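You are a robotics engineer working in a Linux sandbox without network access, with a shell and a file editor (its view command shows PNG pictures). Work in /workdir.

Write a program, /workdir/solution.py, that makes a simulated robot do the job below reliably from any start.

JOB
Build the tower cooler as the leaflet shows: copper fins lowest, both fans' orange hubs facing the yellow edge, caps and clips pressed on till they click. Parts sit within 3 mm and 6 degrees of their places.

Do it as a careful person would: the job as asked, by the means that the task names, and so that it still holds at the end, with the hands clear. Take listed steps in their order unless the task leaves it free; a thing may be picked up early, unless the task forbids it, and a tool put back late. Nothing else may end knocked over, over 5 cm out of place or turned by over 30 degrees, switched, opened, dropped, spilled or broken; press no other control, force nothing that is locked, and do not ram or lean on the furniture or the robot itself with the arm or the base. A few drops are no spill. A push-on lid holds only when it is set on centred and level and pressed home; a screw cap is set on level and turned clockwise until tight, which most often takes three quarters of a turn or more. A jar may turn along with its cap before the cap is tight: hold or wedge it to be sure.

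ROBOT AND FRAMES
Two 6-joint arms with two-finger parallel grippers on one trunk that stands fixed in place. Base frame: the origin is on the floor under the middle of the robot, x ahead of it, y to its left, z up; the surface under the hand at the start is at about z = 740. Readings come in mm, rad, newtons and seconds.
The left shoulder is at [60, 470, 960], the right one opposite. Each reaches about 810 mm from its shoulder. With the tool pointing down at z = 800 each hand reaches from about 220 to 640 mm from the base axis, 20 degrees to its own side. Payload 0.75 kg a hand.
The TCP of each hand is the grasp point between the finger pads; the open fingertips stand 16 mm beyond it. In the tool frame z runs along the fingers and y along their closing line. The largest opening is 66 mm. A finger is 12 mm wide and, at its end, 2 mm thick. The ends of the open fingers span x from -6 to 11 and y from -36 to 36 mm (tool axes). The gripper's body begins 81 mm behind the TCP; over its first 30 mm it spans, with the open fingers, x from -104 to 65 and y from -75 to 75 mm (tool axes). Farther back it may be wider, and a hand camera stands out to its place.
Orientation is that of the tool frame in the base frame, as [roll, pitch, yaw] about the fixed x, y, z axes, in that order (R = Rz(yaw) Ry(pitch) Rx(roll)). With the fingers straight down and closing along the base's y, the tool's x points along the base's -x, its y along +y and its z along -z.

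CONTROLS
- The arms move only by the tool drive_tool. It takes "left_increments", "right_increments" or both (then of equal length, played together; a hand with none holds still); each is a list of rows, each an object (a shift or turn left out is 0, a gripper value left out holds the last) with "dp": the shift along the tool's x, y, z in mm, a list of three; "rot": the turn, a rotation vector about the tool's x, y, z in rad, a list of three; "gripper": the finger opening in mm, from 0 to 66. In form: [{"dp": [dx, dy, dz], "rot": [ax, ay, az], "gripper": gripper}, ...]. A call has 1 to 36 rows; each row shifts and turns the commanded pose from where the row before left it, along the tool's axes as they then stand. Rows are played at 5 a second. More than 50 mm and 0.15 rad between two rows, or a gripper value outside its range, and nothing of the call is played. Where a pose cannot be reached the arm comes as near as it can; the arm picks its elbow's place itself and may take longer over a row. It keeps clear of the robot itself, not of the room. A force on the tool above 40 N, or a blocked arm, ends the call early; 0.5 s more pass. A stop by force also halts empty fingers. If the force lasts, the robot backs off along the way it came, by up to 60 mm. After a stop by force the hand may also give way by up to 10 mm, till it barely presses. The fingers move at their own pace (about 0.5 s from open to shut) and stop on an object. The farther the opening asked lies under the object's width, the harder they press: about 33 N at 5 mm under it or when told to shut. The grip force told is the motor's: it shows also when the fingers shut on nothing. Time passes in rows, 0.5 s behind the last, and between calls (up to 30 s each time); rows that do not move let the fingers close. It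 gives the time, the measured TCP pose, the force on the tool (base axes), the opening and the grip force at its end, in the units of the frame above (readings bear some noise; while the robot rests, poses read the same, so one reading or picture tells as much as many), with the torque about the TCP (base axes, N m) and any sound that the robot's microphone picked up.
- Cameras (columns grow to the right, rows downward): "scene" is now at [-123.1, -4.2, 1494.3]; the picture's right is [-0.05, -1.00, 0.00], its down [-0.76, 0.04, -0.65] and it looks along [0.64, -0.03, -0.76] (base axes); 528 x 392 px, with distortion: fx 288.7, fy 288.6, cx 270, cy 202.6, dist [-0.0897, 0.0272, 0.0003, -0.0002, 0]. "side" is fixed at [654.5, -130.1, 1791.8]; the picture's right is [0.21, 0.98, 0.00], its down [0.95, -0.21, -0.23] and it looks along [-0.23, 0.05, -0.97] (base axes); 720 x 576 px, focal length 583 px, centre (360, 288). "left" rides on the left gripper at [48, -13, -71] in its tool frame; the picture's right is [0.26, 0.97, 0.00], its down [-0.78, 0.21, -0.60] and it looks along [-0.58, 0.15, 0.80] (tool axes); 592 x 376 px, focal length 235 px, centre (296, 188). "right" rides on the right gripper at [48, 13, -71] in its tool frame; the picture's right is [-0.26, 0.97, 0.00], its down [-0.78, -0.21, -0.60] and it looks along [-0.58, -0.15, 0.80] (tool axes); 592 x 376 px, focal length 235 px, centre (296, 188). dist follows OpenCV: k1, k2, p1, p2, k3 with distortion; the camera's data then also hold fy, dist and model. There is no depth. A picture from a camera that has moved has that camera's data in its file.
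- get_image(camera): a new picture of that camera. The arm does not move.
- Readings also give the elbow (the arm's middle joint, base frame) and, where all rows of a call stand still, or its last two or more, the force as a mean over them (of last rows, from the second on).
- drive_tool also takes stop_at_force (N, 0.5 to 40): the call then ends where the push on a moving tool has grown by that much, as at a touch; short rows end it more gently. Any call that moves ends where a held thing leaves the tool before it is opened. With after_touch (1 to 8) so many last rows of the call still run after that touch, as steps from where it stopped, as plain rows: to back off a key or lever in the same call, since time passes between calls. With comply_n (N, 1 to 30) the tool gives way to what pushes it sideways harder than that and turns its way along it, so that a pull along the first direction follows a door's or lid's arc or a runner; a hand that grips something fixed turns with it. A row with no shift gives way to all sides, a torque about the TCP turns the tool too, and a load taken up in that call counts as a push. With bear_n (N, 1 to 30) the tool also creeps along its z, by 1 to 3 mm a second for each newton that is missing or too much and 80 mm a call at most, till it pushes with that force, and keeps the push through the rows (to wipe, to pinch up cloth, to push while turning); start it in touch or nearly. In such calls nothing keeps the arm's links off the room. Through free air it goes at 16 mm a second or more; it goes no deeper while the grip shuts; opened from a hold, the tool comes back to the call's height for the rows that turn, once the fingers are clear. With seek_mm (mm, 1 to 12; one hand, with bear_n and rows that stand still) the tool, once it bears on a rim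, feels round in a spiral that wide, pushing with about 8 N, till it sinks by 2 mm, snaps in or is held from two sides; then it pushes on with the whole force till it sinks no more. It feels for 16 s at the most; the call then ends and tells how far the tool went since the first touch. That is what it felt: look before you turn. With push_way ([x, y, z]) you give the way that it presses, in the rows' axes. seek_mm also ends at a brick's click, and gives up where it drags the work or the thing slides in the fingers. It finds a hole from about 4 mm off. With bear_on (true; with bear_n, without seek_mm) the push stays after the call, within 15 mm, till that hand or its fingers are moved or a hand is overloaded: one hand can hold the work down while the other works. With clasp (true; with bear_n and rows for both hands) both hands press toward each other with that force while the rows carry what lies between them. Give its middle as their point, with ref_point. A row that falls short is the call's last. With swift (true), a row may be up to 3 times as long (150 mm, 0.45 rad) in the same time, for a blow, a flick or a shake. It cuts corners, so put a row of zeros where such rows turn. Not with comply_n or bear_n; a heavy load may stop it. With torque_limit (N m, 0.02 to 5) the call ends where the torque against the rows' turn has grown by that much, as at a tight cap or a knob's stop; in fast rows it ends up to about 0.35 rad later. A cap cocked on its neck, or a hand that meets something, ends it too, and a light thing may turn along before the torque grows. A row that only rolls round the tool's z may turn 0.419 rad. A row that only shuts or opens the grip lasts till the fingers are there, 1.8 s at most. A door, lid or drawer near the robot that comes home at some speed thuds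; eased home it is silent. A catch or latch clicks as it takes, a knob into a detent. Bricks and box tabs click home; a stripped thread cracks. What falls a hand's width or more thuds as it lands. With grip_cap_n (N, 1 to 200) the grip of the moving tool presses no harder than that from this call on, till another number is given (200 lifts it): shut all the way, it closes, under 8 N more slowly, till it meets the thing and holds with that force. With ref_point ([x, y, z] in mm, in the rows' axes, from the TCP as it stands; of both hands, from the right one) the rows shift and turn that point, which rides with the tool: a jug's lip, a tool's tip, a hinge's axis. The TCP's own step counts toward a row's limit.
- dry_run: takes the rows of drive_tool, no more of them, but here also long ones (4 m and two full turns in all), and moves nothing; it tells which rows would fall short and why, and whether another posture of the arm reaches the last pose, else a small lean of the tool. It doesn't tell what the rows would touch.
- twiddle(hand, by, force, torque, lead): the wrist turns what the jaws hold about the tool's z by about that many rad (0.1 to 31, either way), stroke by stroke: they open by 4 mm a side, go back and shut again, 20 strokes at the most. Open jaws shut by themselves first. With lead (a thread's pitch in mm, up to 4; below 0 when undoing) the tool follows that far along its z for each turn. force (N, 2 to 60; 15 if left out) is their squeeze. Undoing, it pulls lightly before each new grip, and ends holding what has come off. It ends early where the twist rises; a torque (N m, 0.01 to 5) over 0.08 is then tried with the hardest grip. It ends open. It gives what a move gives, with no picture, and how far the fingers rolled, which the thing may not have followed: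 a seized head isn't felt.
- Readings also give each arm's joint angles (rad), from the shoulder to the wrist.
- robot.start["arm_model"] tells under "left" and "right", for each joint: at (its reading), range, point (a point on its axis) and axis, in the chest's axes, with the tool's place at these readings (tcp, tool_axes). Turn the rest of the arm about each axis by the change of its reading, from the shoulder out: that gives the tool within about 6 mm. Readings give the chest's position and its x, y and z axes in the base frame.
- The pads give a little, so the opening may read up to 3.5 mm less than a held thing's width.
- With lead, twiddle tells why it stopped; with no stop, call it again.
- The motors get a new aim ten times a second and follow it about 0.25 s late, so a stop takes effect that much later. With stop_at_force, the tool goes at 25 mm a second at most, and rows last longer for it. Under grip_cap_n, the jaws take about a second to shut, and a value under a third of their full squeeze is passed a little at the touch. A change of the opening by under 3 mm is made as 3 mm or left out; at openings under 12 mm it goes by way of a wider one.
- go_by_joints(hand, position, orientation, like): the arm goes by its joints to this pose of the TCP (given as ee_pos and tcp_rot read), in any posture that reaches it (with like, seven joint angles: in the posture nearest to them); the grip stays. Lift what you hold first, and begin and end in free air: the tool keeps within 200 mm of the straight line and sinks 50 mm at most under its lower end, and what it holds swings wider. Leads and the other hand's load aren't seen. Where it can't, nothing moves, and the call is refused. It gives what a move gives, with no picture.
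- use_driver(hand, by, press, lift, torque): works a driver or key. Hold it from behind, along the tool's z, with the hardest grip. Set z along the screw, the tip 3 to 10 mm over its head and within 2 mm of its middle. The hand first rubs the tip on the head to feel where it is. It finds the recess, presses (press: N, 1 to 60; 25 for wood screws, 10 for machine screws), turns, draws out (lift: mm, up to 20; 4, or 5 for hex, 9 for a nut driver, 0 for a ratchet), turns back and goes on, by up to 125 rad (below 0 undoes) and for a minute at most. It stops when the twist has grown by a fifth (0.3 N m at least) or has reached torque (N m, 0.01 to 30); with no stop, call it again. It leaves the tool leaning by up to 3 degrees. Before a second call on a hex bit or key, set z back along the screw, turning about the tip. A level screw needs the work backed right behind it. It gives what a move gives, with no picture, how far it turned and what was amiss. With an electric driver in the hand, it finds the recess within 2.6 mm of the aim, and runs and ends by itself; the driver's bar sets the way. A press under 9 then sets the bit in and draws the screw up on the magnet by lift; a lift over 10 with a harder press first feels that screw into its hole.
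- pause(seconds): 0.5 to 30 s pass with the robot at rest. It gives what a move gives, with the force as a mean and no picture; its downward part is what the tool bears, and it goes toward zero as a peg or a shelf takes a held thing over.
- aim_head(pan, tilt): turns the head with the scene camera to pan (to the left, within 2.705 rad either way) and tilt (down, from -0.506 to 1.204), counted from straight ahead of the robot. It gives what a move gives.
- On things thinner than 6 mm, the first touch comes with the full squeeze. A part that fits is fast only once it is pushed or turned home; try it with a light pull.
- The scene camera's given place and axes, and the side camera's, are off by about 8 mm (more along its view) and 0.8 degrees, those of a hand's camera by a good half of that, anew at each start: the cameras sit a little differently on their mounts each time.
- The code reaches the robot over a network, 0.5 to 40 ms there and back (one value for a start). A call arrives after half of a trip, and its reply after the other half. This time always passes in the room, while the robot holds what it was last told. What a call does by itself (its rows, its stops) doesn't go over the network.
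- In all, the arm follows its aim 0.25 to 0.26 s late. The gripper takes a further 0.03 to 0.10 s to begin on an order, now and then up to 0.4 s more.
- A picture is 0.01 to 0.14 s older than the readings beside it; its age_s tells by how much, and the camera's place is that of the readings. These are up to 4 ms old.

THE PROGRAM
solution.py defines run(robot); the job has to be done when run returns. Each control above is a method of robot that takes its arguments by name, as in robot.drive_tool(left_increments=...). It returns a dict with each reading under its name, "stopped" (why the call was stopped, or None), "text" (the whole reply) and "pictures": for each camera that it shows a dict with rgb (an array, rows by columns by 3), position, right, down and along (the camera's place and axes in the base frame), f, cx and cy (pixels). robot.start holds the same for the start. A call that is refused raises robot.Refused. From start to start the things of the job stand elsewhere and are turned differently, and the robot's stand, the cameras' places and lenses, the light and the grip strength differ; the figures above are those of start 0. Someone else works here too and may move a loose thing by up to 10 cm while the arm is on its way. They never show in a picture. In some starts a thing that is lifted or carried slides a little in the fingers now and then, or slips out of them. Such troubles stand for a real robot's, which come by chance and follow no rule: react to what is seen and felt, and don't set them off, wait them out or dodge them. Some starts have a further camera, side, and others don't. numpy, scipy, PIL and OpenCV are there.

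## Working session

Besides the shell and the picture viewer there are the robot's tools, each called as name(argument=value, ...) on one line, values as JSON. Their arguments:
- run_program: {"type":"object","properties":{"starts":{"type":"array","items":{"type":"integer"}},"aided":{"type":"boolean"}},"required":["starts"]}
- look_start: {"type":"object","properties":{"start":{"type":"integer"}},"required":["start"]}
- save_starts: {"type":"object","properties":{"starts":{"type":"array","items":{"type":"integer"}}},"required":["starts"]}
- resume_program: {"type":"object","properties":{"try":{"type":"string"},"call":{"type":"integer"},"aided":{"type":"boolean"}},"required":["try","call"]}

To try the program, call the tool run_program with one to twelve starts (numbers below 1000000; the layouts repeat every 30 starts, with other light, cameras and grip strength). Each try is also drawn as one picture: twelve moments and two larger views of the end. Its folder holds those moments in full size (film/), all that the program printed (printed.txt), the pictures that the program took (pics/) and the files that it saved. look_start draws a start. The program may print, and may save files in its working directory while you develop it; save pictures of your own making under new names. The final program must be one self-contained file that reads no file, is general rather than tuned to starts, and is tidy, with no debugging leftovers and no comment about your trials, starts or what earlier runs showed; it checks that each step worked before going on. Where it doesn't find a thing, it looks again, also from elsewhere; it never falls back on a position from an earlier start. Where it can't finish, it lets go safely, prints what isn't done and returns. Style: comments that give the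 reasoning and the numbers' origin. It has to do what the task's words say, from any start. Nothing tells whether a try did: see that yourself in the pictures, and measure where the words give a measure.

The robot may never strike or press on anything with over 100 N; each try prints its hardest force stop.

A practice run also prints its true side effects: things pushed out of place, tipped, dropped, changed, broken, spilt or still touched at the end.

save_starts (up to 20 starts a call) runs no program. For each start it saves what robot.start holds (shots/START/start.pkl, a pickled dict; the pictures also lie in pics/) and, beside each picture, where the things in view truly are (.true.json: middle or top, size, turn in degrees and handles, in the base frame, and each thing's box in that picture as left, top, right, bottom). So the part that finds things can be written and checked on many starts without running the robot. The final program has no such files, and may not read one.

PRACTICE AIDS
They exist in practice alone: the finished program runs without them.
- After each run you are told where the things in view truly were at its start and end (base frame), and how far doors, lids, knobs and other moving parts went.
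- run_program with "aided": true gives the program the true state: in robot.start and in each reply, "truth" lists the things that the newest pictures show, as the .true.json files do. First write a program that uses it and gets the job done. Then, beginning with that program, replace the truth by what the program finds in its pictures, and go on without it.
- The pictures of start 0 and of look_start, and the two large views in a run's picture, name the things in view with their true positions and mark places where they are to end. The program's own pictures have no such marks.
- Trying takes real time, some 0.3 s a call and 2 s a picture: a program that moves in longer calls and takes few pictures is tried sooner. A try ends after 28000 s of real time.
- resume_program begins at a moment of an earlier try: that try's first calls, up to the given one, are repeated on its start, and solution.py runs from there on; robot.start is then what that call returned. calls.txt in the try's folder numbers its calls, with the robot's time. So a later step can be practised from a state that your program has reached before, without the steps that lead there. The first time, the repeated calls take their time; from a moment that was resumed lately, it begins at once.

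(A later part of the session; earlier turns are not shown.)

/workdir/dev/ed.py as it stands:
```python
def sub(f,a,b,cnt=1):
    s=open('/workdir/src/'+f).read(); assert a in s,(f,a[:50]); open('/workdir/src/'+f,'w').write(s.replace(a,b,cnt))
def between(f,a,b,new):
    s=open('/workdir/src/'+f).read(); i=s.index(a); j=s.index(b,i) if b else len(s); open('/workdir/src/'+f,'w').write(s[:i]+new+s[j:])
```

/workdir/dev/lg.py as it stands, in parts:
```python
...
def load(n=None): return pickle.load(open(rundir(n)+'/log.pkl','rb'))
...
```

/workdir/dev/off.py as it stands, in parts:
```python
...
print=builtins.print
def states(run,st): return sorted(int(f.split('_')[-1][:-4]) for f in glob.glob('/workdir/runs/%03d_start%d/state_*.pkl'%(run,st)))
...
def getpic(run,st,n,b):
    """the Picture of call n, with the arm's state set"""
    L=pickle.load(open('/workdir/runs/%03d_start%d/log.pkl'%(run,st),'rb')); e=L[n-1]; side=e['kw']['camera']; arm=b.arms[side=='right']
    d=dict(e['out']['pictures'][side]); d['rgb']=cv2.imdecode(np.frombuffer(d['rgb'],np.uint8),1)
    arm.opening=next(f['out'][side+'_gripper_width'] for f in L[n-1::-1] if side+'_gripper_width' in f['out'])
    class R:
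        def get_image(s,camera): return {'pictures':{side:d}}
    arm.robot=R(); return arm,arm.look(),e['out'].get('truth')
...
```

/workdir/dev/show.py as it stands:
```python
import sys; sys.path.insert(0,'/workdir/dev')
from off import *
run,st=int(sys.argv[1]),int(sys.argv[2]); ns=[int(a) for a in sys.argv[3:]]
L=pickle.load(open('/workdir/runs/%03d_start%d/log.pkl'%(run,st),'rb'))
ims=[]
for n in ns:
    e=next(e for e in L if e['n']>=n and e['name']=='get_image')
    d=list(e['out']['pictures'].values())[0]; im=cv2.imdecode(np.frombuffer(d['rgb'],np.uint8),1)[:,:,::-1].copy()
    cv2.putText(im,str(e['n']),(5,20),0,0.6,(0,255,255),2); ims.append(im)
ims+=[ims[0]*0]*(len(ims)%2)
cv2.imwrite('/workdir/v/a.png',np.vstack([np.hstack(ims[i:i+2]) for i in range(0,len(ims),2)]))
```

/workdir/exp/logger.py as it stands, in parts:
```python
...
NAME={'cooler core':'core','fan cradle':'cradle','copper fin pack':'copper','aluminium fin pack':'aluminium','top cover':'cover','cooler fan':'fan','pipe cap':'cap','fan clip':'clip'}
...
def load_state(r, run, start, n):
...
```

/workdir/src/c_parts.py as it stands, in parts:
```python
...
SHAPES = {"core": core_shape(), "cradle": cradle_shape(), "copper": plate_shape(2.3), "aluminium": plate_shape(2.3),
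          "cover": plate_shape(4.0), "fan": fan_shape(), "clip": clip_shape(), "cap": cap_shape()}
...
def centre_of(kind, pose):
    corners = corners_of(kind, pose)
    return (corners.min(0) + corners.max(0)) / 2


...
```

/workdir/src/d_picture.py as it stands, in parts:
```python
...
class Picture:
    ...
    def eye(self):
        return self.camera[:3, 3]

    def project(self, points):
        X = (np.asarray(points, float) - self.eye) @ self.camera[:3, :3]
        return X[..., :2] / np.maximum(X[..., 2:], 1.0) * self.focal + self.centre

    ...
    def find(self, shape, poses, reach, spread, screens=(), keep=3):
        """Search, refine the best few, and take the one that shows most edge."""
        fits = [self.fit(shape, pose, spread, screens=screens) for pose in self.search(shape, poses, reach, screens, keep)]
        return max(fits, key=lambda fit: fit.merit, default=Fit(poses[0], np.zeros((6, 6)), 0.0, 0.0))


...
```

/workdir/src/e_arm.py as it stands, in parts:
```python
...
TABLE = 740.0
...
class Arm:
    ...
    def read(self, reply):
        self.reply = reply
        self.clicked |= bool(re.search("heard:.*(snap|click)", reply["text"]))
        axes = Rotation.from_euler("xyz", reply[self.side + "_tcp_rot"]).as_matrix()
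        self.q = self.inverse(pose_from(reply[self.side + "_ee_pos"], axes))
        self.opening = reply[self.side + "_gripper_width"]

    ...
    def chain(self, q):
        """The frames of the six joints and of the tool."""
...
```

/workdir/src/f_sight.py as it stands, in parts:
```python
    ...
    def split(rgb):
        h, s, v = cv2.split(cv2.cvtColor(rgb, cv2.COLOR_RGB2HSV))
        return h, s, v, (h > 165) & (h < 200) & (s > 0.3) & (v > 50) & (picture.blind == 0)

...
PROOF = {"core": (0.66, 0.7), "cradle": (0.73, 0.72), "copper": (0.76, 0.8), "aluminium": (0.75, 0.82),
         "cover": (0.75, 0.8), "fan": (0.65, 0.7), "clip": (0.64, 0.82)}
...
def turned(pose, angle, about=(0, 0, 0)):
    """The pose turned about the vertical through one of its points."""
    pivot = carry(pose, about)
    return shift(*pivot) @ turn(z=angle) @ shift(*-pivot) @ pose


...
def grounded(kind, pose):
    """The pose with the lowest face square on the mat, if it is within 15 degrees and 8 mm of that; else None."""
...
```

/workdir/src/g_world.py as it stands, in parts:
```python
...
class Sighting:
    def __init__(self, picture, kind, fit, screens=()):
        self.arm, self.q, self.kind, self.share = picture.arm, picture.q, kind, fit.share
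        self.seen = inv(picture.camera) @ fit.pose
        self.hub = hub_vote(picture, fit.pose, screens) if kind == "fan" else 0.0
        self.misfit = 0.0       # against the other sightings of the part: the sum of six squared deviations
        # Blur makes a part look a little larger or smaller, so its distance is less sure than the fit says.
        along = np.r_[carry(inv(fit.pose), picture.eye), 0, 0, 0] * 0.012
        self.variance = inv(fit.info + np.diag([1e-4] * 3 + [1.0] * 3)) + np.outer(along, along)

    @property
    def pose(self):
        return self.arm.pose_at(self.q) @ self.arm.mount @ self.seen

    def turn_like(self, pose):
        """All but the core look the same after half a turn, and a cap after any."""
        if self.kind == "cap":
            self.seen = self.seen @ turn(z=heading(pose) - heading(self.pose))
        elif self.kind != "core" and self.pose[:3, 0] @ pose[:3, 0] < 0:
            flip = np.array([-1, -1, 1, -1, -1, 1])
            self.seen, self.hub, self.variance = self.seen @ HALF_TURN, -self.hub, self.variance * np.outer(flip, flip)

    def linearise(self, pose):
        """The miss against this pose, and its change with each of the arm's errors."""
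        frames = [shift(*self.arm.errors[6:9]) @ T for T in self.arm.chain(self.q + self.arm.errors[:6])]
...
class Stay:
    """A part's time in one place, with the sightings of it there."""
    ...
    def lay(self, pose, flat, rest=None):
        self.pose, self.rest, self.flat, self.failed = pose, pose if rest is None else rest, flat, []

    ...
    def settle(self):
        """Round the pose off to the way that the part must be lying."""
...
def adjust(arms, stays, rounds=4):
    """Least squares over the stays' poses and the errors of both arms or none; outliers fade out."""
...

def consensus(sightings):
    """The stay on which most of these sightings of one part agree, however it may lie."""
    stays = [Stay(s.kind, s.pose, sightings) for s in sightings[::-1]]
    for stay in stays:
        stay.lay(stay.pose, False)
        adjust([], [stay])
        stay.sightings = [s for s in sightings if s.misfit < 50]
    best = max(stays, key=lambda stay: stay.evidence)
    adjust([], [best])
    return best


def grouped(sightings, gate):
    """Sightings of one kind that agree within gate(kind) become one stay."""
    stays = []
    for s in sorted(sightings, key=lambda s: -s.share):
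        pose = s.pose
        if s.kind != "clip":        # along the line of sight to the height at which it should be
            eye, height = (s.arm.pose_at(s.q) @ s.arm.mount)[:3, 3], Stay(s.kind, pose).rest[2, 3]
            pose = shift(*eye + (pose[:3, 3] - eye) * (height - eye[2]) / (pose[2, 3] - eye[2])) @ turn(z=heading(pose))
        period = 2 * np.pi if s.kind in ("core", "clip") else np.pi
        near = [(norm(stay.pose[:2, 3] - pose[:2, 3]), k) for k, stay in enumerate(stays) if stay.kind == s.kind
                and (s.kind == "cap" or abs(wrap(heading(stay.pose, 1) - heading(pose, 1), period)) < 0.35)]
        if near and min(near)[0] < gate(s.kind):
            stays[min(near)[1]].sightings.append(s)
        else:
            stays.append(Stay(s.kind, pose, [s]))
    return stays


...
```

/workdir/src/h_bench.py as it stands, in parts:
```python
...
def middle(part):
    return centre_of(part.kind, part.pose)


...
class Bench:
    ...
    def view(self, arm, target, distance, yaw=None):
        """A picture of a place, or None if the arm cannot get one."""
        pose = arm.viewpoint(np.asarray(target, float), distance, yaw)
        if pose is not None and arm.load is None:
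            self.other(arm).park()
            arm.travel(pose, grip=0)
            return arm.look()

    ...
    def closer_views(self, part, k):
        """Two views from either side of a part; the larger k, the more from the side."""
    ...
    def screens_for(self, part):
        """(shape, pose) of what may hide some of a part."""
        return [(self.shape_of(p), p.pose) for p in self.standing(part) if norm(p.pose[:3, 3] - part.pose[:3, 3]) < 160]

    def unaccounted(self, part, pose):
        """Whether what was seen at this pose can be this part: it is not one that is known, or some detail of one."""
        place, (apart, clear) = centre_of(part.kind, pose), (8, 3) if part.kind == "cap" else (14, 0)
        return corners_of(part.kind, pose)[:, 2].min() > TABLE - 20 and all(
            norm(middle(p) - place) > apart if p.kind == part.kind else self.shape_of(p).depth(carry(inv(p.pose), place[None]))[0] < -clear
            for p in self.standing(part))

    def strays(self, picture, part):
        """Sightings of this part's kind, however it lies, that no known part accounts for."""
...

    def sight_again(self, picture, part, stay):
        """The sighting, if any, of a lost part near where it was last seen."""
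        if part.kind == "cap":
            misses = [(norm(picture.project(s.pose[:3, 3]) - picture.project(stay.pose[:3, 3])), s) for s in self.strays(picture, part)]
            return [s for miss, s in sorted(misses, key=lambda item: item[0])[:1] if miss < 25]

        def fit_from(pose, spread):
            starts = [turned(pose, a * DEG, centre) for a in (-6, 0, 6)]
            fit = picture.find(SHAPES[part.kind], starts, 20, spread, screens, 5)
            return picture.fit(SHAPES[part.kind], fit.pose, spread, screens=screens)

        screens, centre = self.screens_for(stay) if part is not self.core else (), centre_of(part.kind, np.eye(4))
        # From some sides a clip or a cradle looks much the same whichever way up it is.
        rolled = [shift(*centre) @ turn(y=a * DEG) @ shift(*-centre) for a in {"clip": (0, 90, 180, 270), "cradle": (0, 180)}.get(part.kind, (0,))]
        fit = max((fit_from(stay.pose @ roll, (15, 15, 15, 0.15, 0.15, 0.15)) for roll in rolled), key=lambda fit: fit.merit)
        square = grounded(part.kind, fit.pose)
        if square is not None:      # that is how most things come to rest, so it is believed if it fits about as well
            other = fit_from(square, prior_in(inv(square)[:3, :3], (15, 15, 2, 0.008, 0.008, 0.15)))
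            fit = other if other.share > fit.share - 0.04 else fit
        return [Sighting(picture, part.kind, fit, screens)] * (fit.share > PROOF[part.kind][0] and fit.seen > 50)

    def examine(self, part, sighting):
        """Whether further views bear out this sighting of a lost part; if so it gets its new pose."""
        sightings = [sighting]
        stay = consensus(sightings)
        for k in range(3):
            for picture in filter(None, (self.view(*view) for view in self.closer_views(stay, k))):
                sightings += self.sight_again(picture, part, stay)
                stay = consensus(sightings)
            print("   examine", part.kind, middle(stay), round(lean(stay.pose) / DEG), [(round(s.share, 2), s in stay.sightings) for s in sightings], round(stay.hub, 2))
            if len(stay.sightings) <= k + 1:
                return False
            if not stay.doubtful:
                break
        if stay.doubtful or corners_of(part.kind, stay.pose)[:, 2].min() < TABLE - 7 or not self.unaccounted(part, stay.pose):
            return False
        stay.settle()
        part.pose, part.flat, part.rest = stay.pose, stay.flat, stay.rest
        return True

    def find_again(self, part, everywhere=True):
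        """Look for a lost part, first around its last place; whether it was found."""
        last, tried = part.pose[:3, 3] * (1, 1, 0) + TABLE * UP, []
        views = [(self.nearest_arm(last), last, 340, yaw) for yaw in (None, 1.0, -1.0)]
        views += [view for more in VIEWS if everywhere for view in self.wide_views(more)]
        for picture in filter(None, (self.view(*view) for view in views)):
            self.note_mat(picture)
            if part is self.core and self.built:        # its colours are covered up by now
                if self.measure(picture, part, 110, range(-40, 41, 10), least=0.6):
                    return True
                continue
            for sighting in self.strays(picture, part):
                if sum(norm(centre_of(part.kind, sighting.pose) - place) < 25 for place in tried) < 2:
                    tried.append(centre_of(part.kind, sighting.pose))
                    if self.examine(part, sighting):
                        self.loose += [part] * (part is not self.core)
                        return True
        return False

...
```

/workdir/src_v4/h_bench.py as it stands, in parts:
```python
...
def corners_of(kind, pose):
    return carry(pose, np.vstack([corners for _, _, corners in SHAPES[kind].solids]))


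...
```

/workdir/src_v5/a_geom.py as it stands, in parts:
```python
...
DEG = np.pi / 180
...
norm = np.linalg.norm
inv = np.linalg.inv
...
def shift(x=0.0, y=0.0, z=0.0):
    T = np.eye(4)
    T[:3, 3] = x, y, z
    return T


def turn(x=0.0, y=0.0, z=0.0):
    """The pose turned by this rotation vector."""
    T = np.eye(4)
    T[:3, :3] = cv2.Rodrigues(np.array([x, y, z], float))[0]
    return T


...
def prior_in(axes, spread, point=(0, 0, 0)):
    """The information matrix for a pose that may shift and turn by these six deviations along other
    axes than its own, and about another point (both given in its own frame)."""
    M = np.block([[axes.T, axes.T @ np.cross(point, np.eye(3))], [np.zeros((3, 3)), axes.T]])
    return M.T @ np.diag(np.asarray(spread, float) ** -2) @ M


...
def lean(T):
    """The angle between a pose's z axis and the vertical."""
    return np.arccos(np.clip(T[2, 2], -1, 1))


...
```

```bash
cd /workdir && cat dev/off.py dev/lies.py dev/ed.py exp/logger.py exp/stress.py | cut -c1-190
```

```text
"""offline helpers: from off import *"""
import sys,os,glob,time,pickle,traceback,builtins
os.chdir('/tmp')
for f in sorted(glob.glob('/workdir/src/[a-y]_*.py'))+['/workdir/exp/logger.py']: exec(compile(open(f).read(),f,'exec'))
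print=builtins.print
def states(run,st): return sorted(int(f.split('_')[-1][:-4]) for f in glob.glob('/workdir/runs/%03d_start%d/state_*.pkl'%(run,st)))
def matpic(b,name='/workdir/v/mat.png',extra=()):
    im=np.dstack([b.mat*90,b.mat*130,b.mat*60]).astype(np.uint8)
    for p in b.standing(): im[footprint(p.kind,p.pose)]=(255,255,255) if p.kind!='core' else (0,140,255)
    for pts in extra: im[cells(pts)]=(0,0,255)
    im=im.transpose(1,0,2)[::-1,::-1]
    cv2.imwrite(name,cv2.resize(im,None,fx=CELL*0.9,fy=CELL*0.9,interpolation=cv2.INTER_NEAREST))
def getpic(run,st,n,b):
    """the Picture of call n, with the arm's state set"""
    L=pickle.load(open('/workdir/runs/%03d_start%d/log.pkl'%(run,st),'rb')); e=L[n-1]; side=e['kw']['camera']; arm=b.arms[side=='right']
    d=dict(e['out']['pictures'][side]); d['rgb']=cv2.imdecode(np.frombuffer(d['rgb'],np.uint8),1)
    arm.opening=next(f['out'][side+'_gripper_width'] for f in L[n-1::-1] if side+'_gripper_width' in f['out'])
    class R:
        def get_image(s,camera): return {'pictures':{side:d}}
    arm.robot=R(); return arm,arm.look(),e['out'].get('truth')
def overlay(pic,items,k=2):
    im=cv2.resize(np.ascontiguousarray(pic.rgb[:,:,::-1]),None,fx=k,fy=k,interpolation=cv2.INTER_CUBIC)
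    for (shape,pose),col in zip(items,[(0,255,255),(0,255,0),(255,0,255),(255,255,0)]*3):
        e=pic.edges_of(shape,pose,whole=True)
        for p in (pic.project(carry(pose,e[:,:3]))+0.5)*k: cv2.circle(im,(int(p[0]),int(p[1])),1,col,-1)
    return im
import sys; sys.path.insert(0,'/workdir/dev')
from off import *
import off
def case(run,st,kind,n0,n1):
    b=load_state(None,run,st,max(n for n in states(run,st) if n<=n0))
    L=pickle.load(open('/workdir/runs/%03d_start%d/log.pkl'%(run,st),'rb'))
    ns=[e['n'] for e in L if n0<=e['n']<=n1 and e['name']=='get_image']
    part=[p for p in b.loose if p.kind==kind]
    arm,pic,tr=getpic(run,st,ns[0],b)
    drop=[l for l in open('/workdir/runs/%03d_start%d/debug.txt'%(run,st)) if 'DROP '+kind in l][0]
    # the dropped one: remove each candidate in turn is not needed, take the one the run picked
    picks=[p for p in part]
    b.loose=[p for p in b.loose if p.kind!=kind]; part=part[0]
    ss=b.strays(pic,part)
    place=np.array([float(x) for x in drop.split('[')[1].split(']')[0].split()])
    ss=sorted(ss,key=lambda s:norm((s.pose[:3,3]-place)[:2]))[:1]
    print(run,st,kind,'first',[(round(lean(s.pose)/DEG),round(s.share,2)) for s in ss],end=' ')
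    stay=consensus(ss)
    for n in ns[1:]:
        arm,pic,tr=getpic(run,st,n,b); new=b.sight_again(pic,part,stay); ss+=new; stay=consensus(ss)
        print([(round(lean(s.pose)/DEG),round(s.share,2)) for s in new],end=' ')
    print('->',round(lean(stay.pose)/DEG),middle(stay).round(1),len(stay.sightings),[(t['centre'],t['tilt']) for t in tr if NAME.get(t['name'])==kind])
for c in [(3,'clip',847,853),(4,'cradle',63,70),(0,'clip',589,596),(5,'clip',748,754),(7,'clip',759,765),(8,'clip',813,819),(9,'clip',746,752),(7,'cradle',65,71),(0,'cradle',89,95),(2,'cradl
    try: case(41,*c)
    except Exception as e: print(c,traceback.format_exc()[-300:])
def sub(f,a,b,cnt=1):
    s=open('/workdir/src/'+f).read(); assert a in s,(f,a[:50]); open('/workdir/src/'+f,'w').write(s.replace(a,b,cnt))
def between(f,a,b,new):
    s=open('/workdir/src/'+f).read(); i=s.index(a); j=s.index(b,i) if b else len(s); open('/workdir/src/'+f,'w').write(s[:i]+new+s[j:])

# ---------------- dev logger
import pickle, time, traceback
np.set_printoptions(precision=2, suppress=True, linewidth=200)
import builtins
_dbg = open('debug.txt', 'w'); _R = []
def print(*a):
    builtins.print('%4d' % (_R[0].n if _R else 0), *a, file=_dbg, flush=True)
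    if not str(a[0]).startswith(('  ', 'route')): builtins.print(_R[0].n if _R else 0, str(' '.join(map(str, a)))[-400:] if 'Traceback' in str(a[0]) else ' '.join(map(str, a))[:90])
class Logged:
    def __init__(s, r): s.r = r; s.start = r.start; s.Refused = r.Refused; s.log = []; s.truth = r.start.get('truth'); s.n = 0; _R.append(s)
    def __getattr__(s, name):
        f = getattr(s.r, name)
        def call(**kw):
            out = f(**kw); s.n += 1
            e = dict(name=name, kw=kw, out={k: v for k, v in out.items() if k != 'pictures'}, n=s.n)
            if out.get('truth'): s.truth = out['truth']
            for l in out['text'].split('\n'):
                if l.startswith('heard'): print('   ' + l)
            e['out']['pictures'] = {c: {**p, 'rgb': cv2.imencode('.png', np.asarray(p['rgb']))[1].tobytes()} for c, p in (out.get('pictures') or {}).items() if name == 'get_image'}
            s.log.append(e); return out
        return call
    def save(s): pickle.dump(s.log, open('log.pkl', 'wb'))
NAME={'cooler core':'core','fan cradle':'cradle','copper fin pack':'copper','aluminium fin pack':'aluminium','top cover':'cover','cooler fan':'fan','pipe cap':'cap','fan clip':'clip'}
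def save_state(b, n):
    pickle.dump(dict(arms=[{k: getattr(a, k) for k in ('side','shoulder','errors','q','aim','grip','opening','told_mount','mount')} for a in b.arms], sited=b.sited,
                     parts=[(p.kind, p.pose) for p in b.standing()], extra=[(p.rest, p.flat) for p in b.standing()], lost=[(p.kind, p.pose) for p in b.lost], mat=b.mat, built=b.built), open(
def load_state(r, run, start, n):
    import glob
    d = pickle.load(open(glob.glob('/workdir/runs/%03d_start%d/state_%d.pkl' % (run, start, n))[0], 'rb'))
    real = Arm.__init__
    def fake(s, robot, side):
        s.grip = 0; s.__dict__.update(next(a for a in d['arms'] if a['side'] == side)); s.robot = robot; s.load = s.taken = s.grasp = s.held = s.hold = s.picture = None; s.clicked = False
    Arm.__init__ = fake; b = Builder(r); Arm.__init__ = real
    parts = [Stay(k, T) for k, T in d['parts']]; b.core = next(p for p in parts if p.kind == 'core'); b.loose = [p for p in parts if p.kind != 'core']; b.mat = d['mat']
    for p, (h, f) in zip(parts, d.get('extra', ())): p.rest, p.flat = (h if np.ndim(h) else level(p.pose, h) if f else p.pose), f
    b.sited = d.get('sited', True); b.lost = [Stay(k, T) for k, T in d.get('lost', ())]
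    for k, T in d['built']: b.add_to_tower(k, T)
    if r is not None: r.n = n
    return b
def tru(r, kind): return [(t['centre'], t['yaw'], t['tilt'], t['foot_top_z']) for t in r.truth if NAME.get(t['name']) == kind]
def job(r, b, upto=16, survey=True):
    t = time.process_time()
    try:
        if survey: b.survey(); print('  survey', len(b.loose), [p.kind for p in b.lost])
        for k, (kind, seat) in list(enumerate(STEPS))[len(b.built):upto]:
            print('  STEP', k, kind); save_state(b, r.n); b.do_step(k, kind, seat)
    except Failure as e: print('FAIL', e)
    except Exception: print(traceback.format_exc())
    save_state(b, r.n)
    try:
        b.withdraw(); b.unload(); a = b.nearest_arm(b.core.pose[:3, 3])
        for yaw in (0.9, -0.9): b.view(a, b.core.pose[:3, 3] + 70 * UP, 230, yaw)
        b.stand_back(); r.get_image(camera='scene')
    except Exception: print(traceback.format_exc())
    print('built %d cpu %.0f' % (len(b.built), time.process_time() - t)); r.save()
def run(robot):
    r = Logged(robot); b = Builder(r)
    rng = np.random.default_rng(int(abs(robot.start['left_ee_pos'][0]) * 1000) + SEED)
    steps = {12 + int(rng.integers(2)), 14 + int(rng.integers(2)), 8 + int(rng.integers(4)), 1 + int(rng.integers(7))}
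    if rng.random() < 0.6: steps.add(0)
    real = Arm.drive
    def drive(s, aims, grip=None, delay=0, **o):
        if s.load is not None and len(b.built) in steps and len(aims) > 9 and s.load.kind == STEPS[len(b.built)][0] and grip is None:
            steps.discard(len(b.built)); k = max(1, int(len(aims) * rng.uniform(0.1, 0.65)))
            real(s, aims[:k]); load = s.load; s.load = None
            print('DROP', load.kind, (s.pose @ s.grasp)[:3, 3].round())
            real(s, [s.aim] * 4, min(66, s.opening + 14)); s.load = load
            raise Trouble('the %s was let fall' % load.kind)
        return real(s, aims, grip, delay, **o)
    Arm.drive = drive
    job(r, b)
SEED = 1
```

```bash
cd /workdir && cp -r src src_v6 && cat > /tmp/e.py <<'EOF'
exec(open('/workdir/dev/ed.py').read())
between('g_world.py','def consensus(sightings):','def grouped(','''def consensus(views):
    """The stay on which most views of one part agree, however it may lie.  A view is a list of
    the sightings that one picture allows."""
    stays = []
    for seed in itertools.chain(*views[::-1]):
        axis = seed.pose[:3, 2]
        stay = Stay(seed.kind, seed.pose, [max(view, key=lambda s: s.pose[:3, 2] @ axis + s.share) for view in views if view])
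        stay.lay(stay.pose, False)
        adjust([], [stay])
        stay.sightings = [s for s in stay.sightings if s.misfit < 50]
        adjust([], [stay])
        stays.append(stay)
    return max(stays, key=lambda stay: stay.evidence - stay.sunken)


''')
sub('g_world.py','''    @property
    def awkward(self):''','''    @property
    def sunken(self):
        """Whether it would reach deeper into the bench than a picture errs."""
        return corners_of(self.kind, self.pose)[:, 2].min() < TABLE - 7

    @property
    def awkward(self):''')
between('h_bench.py','    def sight_again(','    def find_again(','''    def sight_again(self, picture, part, stay):
        """The sightings of a lost part near where it was last seen: from some sides a clip or a
        cradle looks much the same whichever way up it is."""
        if part.kind == "cap":
            misses = [(norm(picture.project(s.pose[:3, 3]) - picture.project(stay.pose[:3, 3])), s) for s in self.strays(picture, part)]
            return [s for miss, s in sorted(misses, key=lambda item: item[0])[:1] if miss < 25]

        def fit_from(pose, spread):
            starts = [turned(pose, a * DEG, centre) for a in (-6, 0, 6)]
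            fit = picture.find(SHAPES[part.kind], starts, 20, spread, screens, 5)
            return picture.fit(SHAPES[part.kind], fit.pose, spread, screens=screens)

        screens, centre, found = self.screens_for(stay) if part is not self.core else (), centre_of(part.kind, np.eye(4)), []
        for roll in {"clip": (0, 90, 180, 270), "cradle": (0, 180)}.get(part.kind, (0,)):
            fit = fit_from(stay.pose @ shift(*centre) @ turn(y=roll * DEG) @ shift(*-centre), (15, 15, 15, 0.15, 0.15, 0.15))
            square = grounded(part.kind, fit.pose)
            if square is not None:      # that is how most things come to rest, so it is believed if it fits about as well
                other = fit_from(square, prior_in(inv(square)[:3, :3], (15, 15, 2, 0.008, 0.008, 0.15)))
                fit = other if other.share > fit.share - 0.04 else fit
            if fit.share > PROOF[part.kind][0] and fit.seen > 50:
                found.append(Sighting(picture, part.kind, fit, screens))
        return found

    def examine(self, part, picture, sighting):
        """Whether further views bear out this sighting of a lost part; if so it gets its new pose."""
        views = [[sighting] + self.sight_again(picture, part, consensus([[sighting]]))]
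        stay = consensus(views)
        for k in range(3):
            for picture in filter(None, (self.view(*view) for view in self.closer_views(stay, k))):
                views.append(self.sight_again(picture, part, stay))
                stay = consensus(views)
            print("   examine", part.kind, middle(stay), round(lean(stay.pose) / DEG), [[(round(s.share, 2), s in stay.sightings) for s in v] for v in views], round(stay.hub, 2))
            if len(stay.sightings) <= k + 1:
                return False
            if not stay.doubtful:
                break
        if stay.doubtful or stay.sunken or not self.unaccounted(part, stay.pose):
            return False
        stay.settle()
        part.pose, part.flat, part.rest = stay.pose, stay.flat, stay.rest
        return True

''')
sub('h_bench.py','self.examine(part, sighting)','self.examine(part, picture, sighting)')
EOF
python /tmp/e.py; grep -n "consensus\|sight_again\|examine(" src/*.py | cut -c1-150
cat > dev/lies.py <<'EOF'
import sys; sys.path.insert(0,'/workdir/dev')
from off import *
import off
def case(run,st,kind,n0,n1):
    b=load_state(None,run,st,max(n for n in states(run,st) if n<=n0))
    L=pickle.load(open('/workdir/runs/%03d_start%d/log.pkl'%(run,st),'rb'))
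    ns=[e['n'] for e in L if n0<=e['n']<=n1 and e['name']=='get_image']
    part=[p for p in b.loose if p.kind==kind]
    arm,pic,tr=getpic(run,st,ns[0],b)
    drop=[l for l in open('/workdir/runs/%03d_start%d/debug.txt'%(run,st)) if 'DROP '+kind in l][0]
    b.loose=[p for p in b.loose if p.kind!=kind]; part=part[0]
    ss=b.strays(pic,part)
    place=np.array([float(x) for x in drop.split('[')[1].split(']')[0].split()])
    ss=sorted(ss,key=lambda s:norm((s.pose[:3,3]-place)[:2]))[:1]
    f=lambda v:[(round(lean(s.pose)/DEG),round(s.share,2)) for s in v]
    views=[ss+b.sight_again(pic,part,consensus([ss]))]
    print(run,st,kind,f(views[0]),end=' ')
    stay=consensus(views)
    for n in ns[1:]:
        arm,pic,tr=getpic(run,st,n,b); views.append(b.sight_again(pic,part,stay)); stay=consensus(views)
    print('->',round(lean(stay.pose)/DEG),middle(stay).round(1),len(stay.sightings),'of',len(views),round(stay.evidence,2),[(t['centre'],t['tilt']) for t in tr if NAME.get(t['name'])==kind])
CASES=[(41,3,'clip',847,853),(41,4,'cradle',63,70),(41,0,'clip',589,596),(41,5,'clip',748,754),(41,7,'clip',759,765),(41,8,'clip',813,819),(41,9,'clip',746,752),(41,7,'cradle',65,71),(41,0,'cradle',89,95),(42,19,'clip',584,588),(42,19,'clip',590,594)]
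for c in CASES:
    try: case(*c)
    except Exception as e: print(c,traceback.format_exc()[-300:])
EOF
time python dev/lies.py 2>&1 | cut -c1-260
```

```text
src/g_world.py:140:def consensus(views):
src/h_bench.py:185:    def sight_again(self, picture, part, stay):
src/h_bench.py:208:    def examine(self, part, picture, sighting):
src/h_bench.py:210:        views = [[sighting] + self.sight_again(picture, part, consensus([[sighting]]))]
src/h_bench.py:211:        stay = consensus(views)
src/h_bench.py:214:                views.append(self.sight_again(picture, part, stay))
src/h_bench.py:215:                stay = consensus(views)
src/h_bench.py:241:                    if self.examine(part, picture, sighting):
src/l_fitting.py:241:        if part.kind != "cap" and (near() if self.examine(part, sighting) else felt):
41 3 clip [(179, 0.94), (179, 0.94), (90, 0.76), (4, 0.95), (90, 0.72)] -> 179 [ 462.7 -181.   751.3] 3 of 3 1.04 [([460.0, -186.0, 752.0], 180)]
41 4 cradle [(5, 0.82), (1, 0.79), (171, 0.87)] -> 178 [ 295.  -194.7  754.1] 3 of 3 0.89 [([298.0, -190.0, 756.0], 5)]
41 0 clip [(99, 0.87), (99, 0.88), (166, 0.78), (80, 0.7), (12, 0.91)] -> 97 [ 476.  -393.9  757.7] 3 of 3 0.94 [([472.0, -395.0, 757.0], 90)]
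41 5 clip [(80, 0.84), (80, 0.84), (175, 0.71), (100, 0.66), (7, 0.77)] -> 92 [413.6 -86.7 745.5] 2 of 3 0.6 [([414.0, -85.0, 746.0], 96)]
41 7 clip [(107, 0.86), (107, 0.86), (168, 0.83), (73, 0.69), (16, 0.91)] -> 102 [ 570.3 -165.1  744.3] 3 of 3 0.9 [([570.0, -167.0, 746.0], 96)]
41 8 clip [(97, 0.91), (97, 0.91), (173, 0.76), (84, 0.7), (9, 0.94)] -> 95 [ 260.3 -179.9  745.3] 3 of 3 1.03 [([341.0, -23.0, 856.0], 0)]
41 9 clip [(95, 0.86), (95, 0.89), (165, 0.72), (85, 0.71), (7, 0.81)] -> 95 [423.6 -68.9 754. ] 3 of 3 0.89 [([331.0, 30.0, 856.0], 0)]
41 7 cradle [(15, 0.86), (15, 0.86), (167, 0.88)] -> 16 [ 511.5 -209.3  764.3] 3 of 3 1.0 [([511.0, -211.0, 764.0], 15)]
41 0 cradle [(1, 0.87), (1, 0.87), (179, 0.9)] -> 0 [ 449.8 -159.2  750.7] 3 of 3 1.04 [([444.0, -160.0, 751.0], 0)]
42 19 clip [(82, 0.8), (82, 0.8), (173, 0.72), (12, 0.88)] -> 83 [ 462.4 -349.2  745.5] 2 of 3 0.49 [([464.0, -349.0, 746.0], 96)]
42 19 clip [(3, 0.91), (1, 0.88), (85, 0.84), (172, 0.77), (95, 0.66)] -> 85 [ 462.3 -349.2  748.2] 3 of 3 0.75 [([464.0, -349.0, 746.0], 96)]
real	0m31.020s
user	0m29.033s
sys	0m0.714s
```

```bash
cd /workdir && cat src/d_picture.py | cut -c1-170; sed -n 215,244p src/l_fitting.py | cut -c1-170
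```

```text
# ======================================================================================
# Pictures: a shape's pose is found by laying its edges on the picture's edges.
# ======================================================================================
class Fit:
    """A pose, how well the picture pins it down (information matrix, in its own axes), the
    share of its visible edges that were found, and how much edge was visible."""

    def __init__(self, pose, info, share, seen):
        self.pose, self.info, self.share, self.seen = pose, info, share, seen
        self.merit = share * seen ** 0.3    # of two poses that fit alike, the one that explains more is right


class Picture:
    """A hand camera's picture.  Poses go in and out in the frame in which `camera` is given."""

    def __init__(self, data, camera):
        self.rgb = np.asarray(data["rgb"])
        self.focal = float(data["f"])
        self.centre = np.array([data["cx"], data["cy"]], float) - 0.5
        self.size = np.array(self.rgb.shape[1::-1])
        self.camera = camera
        self.blind = np.zeros(self.rgb.shape[:2], np.uint8)
        self.arm = self.q = None    # who took it, and at which joint readings

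    def image(self):
        return cv2.GaussianBlur(self.rgb.astype(np.float32), (0, 0), 0.6)

    def slopes(self):
        return [cv2.Sobel(self.image, -1, *d) / 8 for d in ((1, 0), (0, 1))]

    def faint(self):
        """The least slope that counts as an edge.  Most of a picture is plain, so the median measures the grain."""
        return max(4.0, 3.5 * float(np.median(norm(self.slopes[0][::3, ::3], axis=2))))

    @property
    def eye(self):
        return self.camera[:3, 3]

    def project(self, points):
        X = (np.asarray(points, float) - self.eye) @ self.camera[:3, :3]
        return X[..., :2] / np.maximum(X[..., 2:], 1.0) * self.focal + self.centre

    def on_plane(self, pixels, z):
        """Where the rays through these pixels meet the level z."""
        p = (np.asarray(pixels, float) - self.centre) / self.focal
        rays = np.concatenate([p, np.ones_like(p[..., :1])], -1) @ self.camera[:3, :3].T
        return self.eye + rays * (z - self.eye[2]) / np.minimum(rays[..., 2:], -1e-3)

    def at(self, layer, pixels):
        p = np.clip(np.rint(pixels), 0, self.size - 1).astype(int)
        return layer[p[..., 1], p[..., 0]]

    def shows(self, pixels):
        return ((pixels > 2) & (pixels < self.size - 3)).all(-1) & (self.at(self.blind, pixels) == 0)

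    def outline(self, shape, pose, grow=0):
        """A mask of where a shape appears."""
        mask = np.zeros_like(self.blind)
        for _, _, corners in shape.solids:
            X = carry(pose, corners)
            X = X[(X - self.eye) @ self.camera[:3, 2] > 2]
            if len(X) > 2:
                hull = cv2.convexHull(np.rint(np.clip(self.project(X), -2e4, 2e4)).astype(np.int32))
                cv2.fillConvexPoly(mask, hull, 1)
        return cv2.dilate(mask, np.ones((2 * grow + 1,) * 2, np.uint8))

    def edges_of(self, shape, pose, screens=(), whole=False):
        """The shape's edge points that face the camera and aren't behind a screen (shape, pose);
        unless whole, only those in the clear part of the picture."""
        e = shape.seen_from(carry(inv(pose), self.eye))
        if not whole:
            e = e[self.shows(self.project(carry(pose, e[:, :3])))]
        for other, other_pose in screens:
            back = inv(other_pose)
            e = e[~other.hides(carry(back, self.eye), carry(back @ pose, e[:, :3]), 0.6)]
        return e

    def linearise(self, e, pose):
        """Pixels, normals, and the pixels' motion along the normals per motion of the pose."""
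        T = inv(self.camera) @ pose
        X = carry(T, e[:, :3])
        X[:, 2] = np.maximum(X[:, 2], 1.0)
        pixels = self.project(carry(pose, e[:, :3]))
        along = unit(self.project(carry(pose, e[:, :3] + 0.1 * e[:, 3:6])) - pixels)
        normals = np.c_[along[:, 1], -along[:, 0]]
        g = self.focal / X[:, 2:] * np.c_[normals, -(normals * X[:, :2]).sum(1) / X[:, 2]] @ T[:3, :3]
        return pixels, normals, np.c_[g, np.cross(e[:, :3], g)]

    def edges_near(self, pixels, normals, reach):
        """Offsets and merits of the three strongest colour steps along each normal."""
        s = np.arange(-reach - 1, reach + 1.01, 0.5)
        line = pixels[:, None] + normals[:, None] * s[:, None]
        beside = np.c_[-normals[:, 1], normals[:, 0]][:, None]
        profile = sum(cv2.remap(self.image, (line + a * beside).astype(np.float32), None, cv2.INTER_LINEAR,
                                borderMode=cv2.BORDER_REPLICATE) for a in (-1.2, 0, 1.2)) / 3
        slope = norm(profile[:, 2:] - profile[:, :-2], axis=2)
        a, b, c = slope[:, :-2], slope[:, 1:-1], slope[:, 2:]
        peaks = np.where((b > a) & (b >= c), b, 0)
        places = s[2:-2] + np.clip(0.25 * (a - c) / np.minimum(a - 2 * b + c, -1e-6), -0.25, 0.25)
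        best = np.argsort(-peaks, 1)[:, :3]
        peaks = np.take_along_axis(peaks, best, 1)
        merit = peaks ** 3 / (peaks ** 3 + self.faint ** 3) * np.sqrt(peaks / (peaks[:, :1] + 1e-6))
        return np.take_along_axis(places, best, 1), merit

    def fit(self, shape, pose, spread, reaches=(4, 2.5, 1.5), screens=(), expected=None):
        """Refine a pose.  `spread` is how far it may lie from `expected` (six deviations or an
        information matrix).  Each edge point is drawn to the steps near it, ever more choosily."""
        prior = np.diag(np.asarray(spread, float) ** -2) if np.ndim(spread) == 1 else spread
        expected = pose if expected is None else expected
        for reach in reaches:
            e = self.edges_of(shape, pose, screens)
            if len(e) < 8:
                return Fit(pose, np.zeros((6, 6)), 0.0, 0.0)
            pixels, normals, J = self.linearise(e, pose)
            places, merit = self.edges_near(pixels, normals, reach)
            x, x0 = np.zeros(6), offset(expected, pose)
            for width in np.geomspace(0.6 * reach, 0.3 * reach, 6):
                pull = merit * np.exp(-0.5 * ((places - (J @ x)[:, None]) / width) ** 2)
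                total = pull.sum(1)
                # Neighbouring points err alike, so each counts as if it were off by twice the width.
                weight = e[:, 13] * total / (total + 0.2) / (2 * width) ** 2
                info = J.T @ (J * weight[:, None])
                x = np.linalg.solve(info + prior, J.T @ (weight * (pull * places).sum(1) / (total + 1e-9)) - prior @ x0)
            pose = pose @ step(x)
        found = (merit * np.exp(-0.5 * ((places - (J @ x)[:, None]) / 0.8) ** 2)).max(1)
        return Fit(pose, info, float(found @ e[:, 13] / e[:, 13].sum()), float(e[:, 13].sum()))

    def maps(self):
        """For eight directions: how clearly an edge with that normal passes near each pixel."""
        (gx, gy), maps = self.slopes, []
        xx, xy, yy = (gx * gx).sum(2), (gx * gy).sum(2), (gy * gy).sum(2)
        for a in np.arange(8) * np.pi / 8:
            energy = np.cos(a) ** 2 * xx + np.sin(2 * a) * xy + np.sin(a) ** 2 * yy
            clear = energy / (energy + (1.3 * self.faint) ** 2) * (energy / (xx + yy + 1e-3)) ** 3
            clear = cv2.dilate(clear.astype(np.float32), np.ones((2, 2), np.uint8), anchor=(0, 0))
            maps.append(cv2.GaussianBlur(clear, (0, 0), 0.9))
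        return np.array(maps)

    def search(self, shape, poses, reach, screens=(), keep=3):
        """Slide each of the poses level, up to `reach` either way; the best few, best first."""
        found = []
        for pose in poses:
            e = self.edges_of(shape, pose, screens, whole=True)
            if len(e) < 8:
                continue
            e = e[::len(e) // 140 + 1]
            _, normals, _ = self.linearise(e, pose)
            way = np.rint(np.arctan2(normals[:, 1], normals[:, 0]) * 8 / np.pi).astype(int) % 8
            pitch = 1.6 * norm(pose[:3, 3] - self.eye) / self.focal
            ticks = np.arange(-int(reach / pitch), int(reach / pitch) + 1) * pitch
            slides = np.stack(np.meshgrid(ticks, ticks, [0.0]), -1).reshape(-1, 3)
            pixels = self.project(carry(pose, e[:, :3]) + slides[:, None])
            p = np.clip(np.rint(pixels - 0.5), 0, self.size - 1).astype(int)
            # A point out of sight neither proves nor disproves the pose.
            scores = np.where(self.shows(pixels), self.maps[way, p[..., 1], p[..., 0]], 0.25) @ e[:, 13] / e[:, 13].sum()
            for _ in range(2):
                i = scores.argmax()
                found.append((scores[i], shift(*slides[i]) @ pose))
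                scores[norm(slides - slides[i], axis=1) < 2.5 * pitch] = -1
        found.sort(key=lambda item: -item[0])
        return [pose for _, pose in found[:keep]]

    def find(self, shape, poses, reach, spread, screens=(), keep=3):
        """Search, refine the best few, and take the one that shows most edge."""
        fits = [self.fit(shape, pose, spread, screens=screens) for pose in self.search(shape, poses, reach, screens, keep)]
        return max(fits, key=lambda fit: fit.merit, default=Fit(poses[0], np.zeros((6, 6)), 0.0, 0.0))


def camera_mount(shots, nominal):
    """The camera's true pose in the tool frame, from where the dark fingers appear in these (picture's
    data, opening).  The mount is off by about 4.5 mm and 0.45 degrees, which is much for a grasp."""
    views, pose = [(Picture(data, nominal), finger_shape(opening)) for data, opening in shots], np.eye(4)

    def outline(picture, fingers):
        eye, e, rim = carry(inv(pose), picture.eye), picture.edges_of(fingers, pose), Shape()
        sides = [((eye - e[:, :3]) * e[:, k:k + 3]).sum(1) > 0 for k in (6, 9)]
        rim.edges = e[sides[0] != sides[1]]
        return rim

    for reach, pitch in ((16, 1.6), (3, 0.6)):
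        ticks = np.arange(-reach, reach + 0.01, pitch)
        slides, contrast = lattice(ticks, ticks, ticks), 0
        for picture, fingers in views:
            e, bright = outline(picture, fingers).edges, cv2.GaussianBlur(np.log(picture.image.sum(2) + 30), (0, 0), 1.5)
            _, normals, J = picture.linearise(e, pose)
            outward = 2 * pitch * normals * np.sign((J[:, :3] * (e[:, 6:9] + e[:, 9:12])).sum(1))[:, None]
            pixels = picture.project(carry(pose, e[:, :3]) + slides[:, None])
            contrast += np.clip(picture.at(bright, pixels + outward) - picture.at(bright, pixels - outward), -0.5, 0.7).mean(1)
        pose = shift(*slides[contrast.argmax()]) @ pose
    known, expected = prior_in(np.eye(3), (5, 5, 5, 0.006, 0.006, 0.006)), np.eye(4)
    for picture, fingers in views:      # each picture adds to what the others have told
        fit = picture.fit(outline(picture, fingers), pose, known, expected=expected)
        known, expected, pose = known + fit.info, fit.pose, fit.pose
        print("   mount", round(fit.share, 2), offset(np.eye(4), pose) * (1, 1, 1, 57, 57, 57))
    return inv(pose) @ nominal


            fit = max(fits, key=lambda fit: fit.share + 0.1 * (fit is fits[0]))
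            print("   over_seat", kind, round(fit.share, 2), round(fit.seen), fits.index(fit), offset(home, fit.pose) * (1, 1, 1, 57, 57, 57))
            if fit.share > 0.55 and (fit.pose - home)[2, 3] > -5:       # lower down it would be the layer below
                return Sighting(picture, kind, fit, screens)
        return None

    def is_on(self, arm, part, seat, felt):
        """Whether a part that has left the hand is on its seat; if not, it is loose again.  What was
        felt to go on is doubted only if it is seen elsewhere."""
        def near():
            home = self.core.pose @ seat
            print("   near", offset(home, part.pose) * (1, 1, 1, 57, 57, 57))
            return (norm(middle(part) - centre_of(part.kind, home)) < (4.5 if part.kind == "fan" or not felt else 7)
                    and (part.kind != "fan" or norm(offset(home, part.pose)[3:]) < 5 * DEG))

        sighting = self.over_seat(arm, part.kind, seat)
        if sighting is None:
            if self.find_again(part, everywhere=not felt):
                return False
            if not felt:
                raise Failure("a %s has been dropped and cannot be found" % part.kind)
            return True
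        part.lay(sighting.pose, False)
        if near() and sighting.hub > -0.3:
            return True
        # One picture tells a distance poorly.
        if part.kind != "cap" and (near() if self.examine(part, sighting) else felt):
            return True
        self.loose.append(part)
        return False
```

```bash
cd /workdir && cat > /tmp/e.py <<'EOF'
exec(open('/workdir/dev/ed.py').read())
sub('g_world.py','self.arm, self.q, self.kind, self.share = picture.arm, picture.q, kind, fit.share','self.arm, self.q, self.kind, self.share, self.merit = picture.arm, picture.q, kind, fit.share, fit.merit')
sub('g_world.py','max(stays, key=lambda stay: stay.evidence - stay.sunken)','max(stays, key=lambda stay: sum(s.merit for s in stay.sightings) / (1 + stay.sunken))')
sub('h_bench.py','''    def examine(self, part, picture, sighting):
        """Whether further views bear out this sighting of a lost part; if so it gets its new pose."""
        views = [[sighting] + self.sight_again(picture, part, consensus([[sighting]]))]
        stay = consensus(views)
''','''    def examine(self, part, sightings):
        """Whether further views bear out one of a picture's sightings of a lost part; if so it gets its new pose."""
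        views = [sightings]
        stay = consensus(views)
''')
sub('h_bench.py','self.examine(part, picture, sighting)','self.examine(part, [sighting] + self.sight_again(picture, part, Stay(part.kind, sighting.pose)))')
sub('l_fitting.py','self.examine(part, sighting)','self.examine(part, [sighting])')
EOF
python /tmp/e.py; sed -i 's/b.sight_again(pic,part,consensus(\[ss\]))/b.sight_again(pic,part,Stay(kind,ss[0].pose))/' dev/lies.py; time python dev/lies.py 2>&1 | cut -c1-260 | sed 's/\[(.*)\] ->/->/'
```

```text
41 3 clip -> 179 [ 462.7 -181.   751.3] 3 of 3 1.04 [([460.0, -186.0, 752.0], 180)]
41 4 cradle -> 6 [ 294.5 -193.8  758. ] 3 of 3 0.79 [([298.0, -190.0, 756.0], 5)]
41 0 clip -> 97 [ 476.  -393.9  757.7] 3 of 3 0.94 [([472.0, -395.0, 757.0], 90)]
41 5 clip -> 102 [426.5 -94.1 744.2] 3 of 3 0.4 [([414.0, -85.0, 746.0], 96)]
41 7 clip -> 102 [ 570.3 -165.1  744.3] 3 of 3 0.9 [([570.0, -167.0, 746.0], 96)]
41 8 clip -> 95 [ 260.3 -179.9  745.3] 3 of 3 1.03 [([341.0, -23.0, 856.0], 0)]
41 9 clip -> 95 [423.6 -68.9 754. ] 3 of 3 0.89 [([331.0, 30.0, 856.0], 0)]
41 7 cradle -> 16 [ 511.5 -209.3  764.3] 3 of 3 1.0 [([511.0, -211.0, 764.0], 15)]
41 0 cradle -> 0 [ 449.8 -159.2  750.7] 3 of 3 1.04 [([444.0, -160.0, 751.0], 0)]
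42 19 clip -> 83 [ 462.4 -349.2  745.5] 2 of 3 0.49 [([464.0, -349.0, 746.0], 96)]
42 19 clip -> 85 [ 462.3 -349.2  748.2] 3 of 3 0.75 [([464.0, -349.0, 746.0], 96)]
real	0m31.612s
user	0m29.379s
sys	0m0.436s
```

```bash
cd /workdir && grep -n -A40 "DROP fan" runs/042_start16/debug.txt | cut -c1-170 | head -60; python dev/show.py 42 16 705 707 709 | head
```

```text
363: 701 DROP fan [480.  78. 884.]
364- 702    heard: thud
365- 702 Once more, as the fan was let fall.
366- 709    examine fan [387.9   73.43 777.07] 13 [(0.8, True)] 0.0
367- 715    examine fan [493.3  135.96 780.21] 4 [(0.75, True)] 0.0
368- 724    examine fan [ 312.33 -315.72  785.36] 28 [(0.67, False), (0.69, True)] 0.0
369- 728    examine fan [311.97 -18.24 782.76] 17 [(0.67, False), (0.84, True)] 0.0
370- 734    examine fan [343.5  -53.94 789.29] 11 [(0.91, True), (0.73, False)] 0.0
371- 738    examine fan [342.88 -59.43 840.81] 5 [(0.88, True)] 0.0
372- 748    examine fan [ 684.38 -637.63  786.68] 22 [(0.74, True)] 0.0
373- 754    examine fan [ 535.03 -534.03  787.51] 6 [(0.68, True)] 0.0
374- 760    examine fan [ 357.57 -637.68  769.38] 4 [(0.83, True), (0.74, True)] 0.0
375- 764    examine fan [ 357.57 -637.68  769.38] 4 [(0.83, True), (0.74, True)] 0.0
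376- 768    examine fan [ 354.29 -583.41  800.13] 20 [(0.76, True), (0.72, False)] 0.0
377- 774    examine fan [ 325.97 -392.16  772.11] 11 [(0.78, True)] 0.0
378- 778    examine fan [ 311.97 -326.05  794.73] 19 [(0.78, True)] 0.0
379- 782    examine fan [ 296.08 -345.66  806.23] 19 [(0.77, False), (0.82, True)] 0.0
380- 790    examine fan [ 709.53 -148.45  781.69] 14 [(0.67, True), (0.67, False), (0.66, False)] 0.39
381- 794    examine fan [398.38 -27.25 828.16] 21 [(0.68, True)] 0.0
382- 803    examine fan [299.33  68.8  880.27] 11 [(0.76, True), (0.76, False)] 0.0
383- 807    examine fan [310.19  56.68 818.  ] 18 [(0.71, True), (0.68, False)] 0.0
384- 813    examine fan [368.5  159.16 779.11] 2 [(0.72, True)] 0.0
385- 817    examine fan [353.3  245.19 780.73] 2 [(0.67, True)] 0.0
386- 821    examine fan [373.68 288.85 779.58] 19 [(0.66, True)] 0.0
387- 836    examine fan [ 372.02 -381.17  756.15] 68 [(0.67, True)] 0.48
388- 842    examine fan [ 524.31 -559.29  790.57] 23 [(0.71, False), (0.86, True)] 0.0
389- 852    examine fan [ 338.05 -397.65  773.98] 16 [(0.76, True), (0.68, False)] 0.0
390- 856    examine fan [ 305.66 -359.1   797.57] 8 [(0.76, True)] 0.0
391- 862    examine fan [ 403.41 -373.44  778.05] 0 [(0.75, False), (0.81, True)] 0.0
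392- 868    examine fan [ 403.09 -307.26  784.67] 13 [(0.9, True)] 0.0
393- 874    examine fan [ 182.91 -436.97  831.68] 4 [(0.75, False), (0.8, True)] 0.0
394- 880    examine fan [ 374.81 -266.54  798.94] 23 [(0.82, True), (0.77, False)] 0.0
395- 884    examine fan [ 357.67 -312.2   754.08] 91 [(0.67, True)] 0.48
396- 894    examine fan [ 725.57 -153.43  767.73] 84 [(0.67, True), (0.66, False)] 0.31
397- 901    examine fan [399.11 138.9  758.56] 70 [(0.69, True)] 0.26
398- 913    examine fan [373.5  280.98 759.41] 80 [(0.68, True)] 0.47
399- 925    examine fan [407.1  120.04 768.25] 7 [(0.69, True)] 0.0
400- 927 FAIL a fan cannot be found
401- 934 built 13 cpu 98
```

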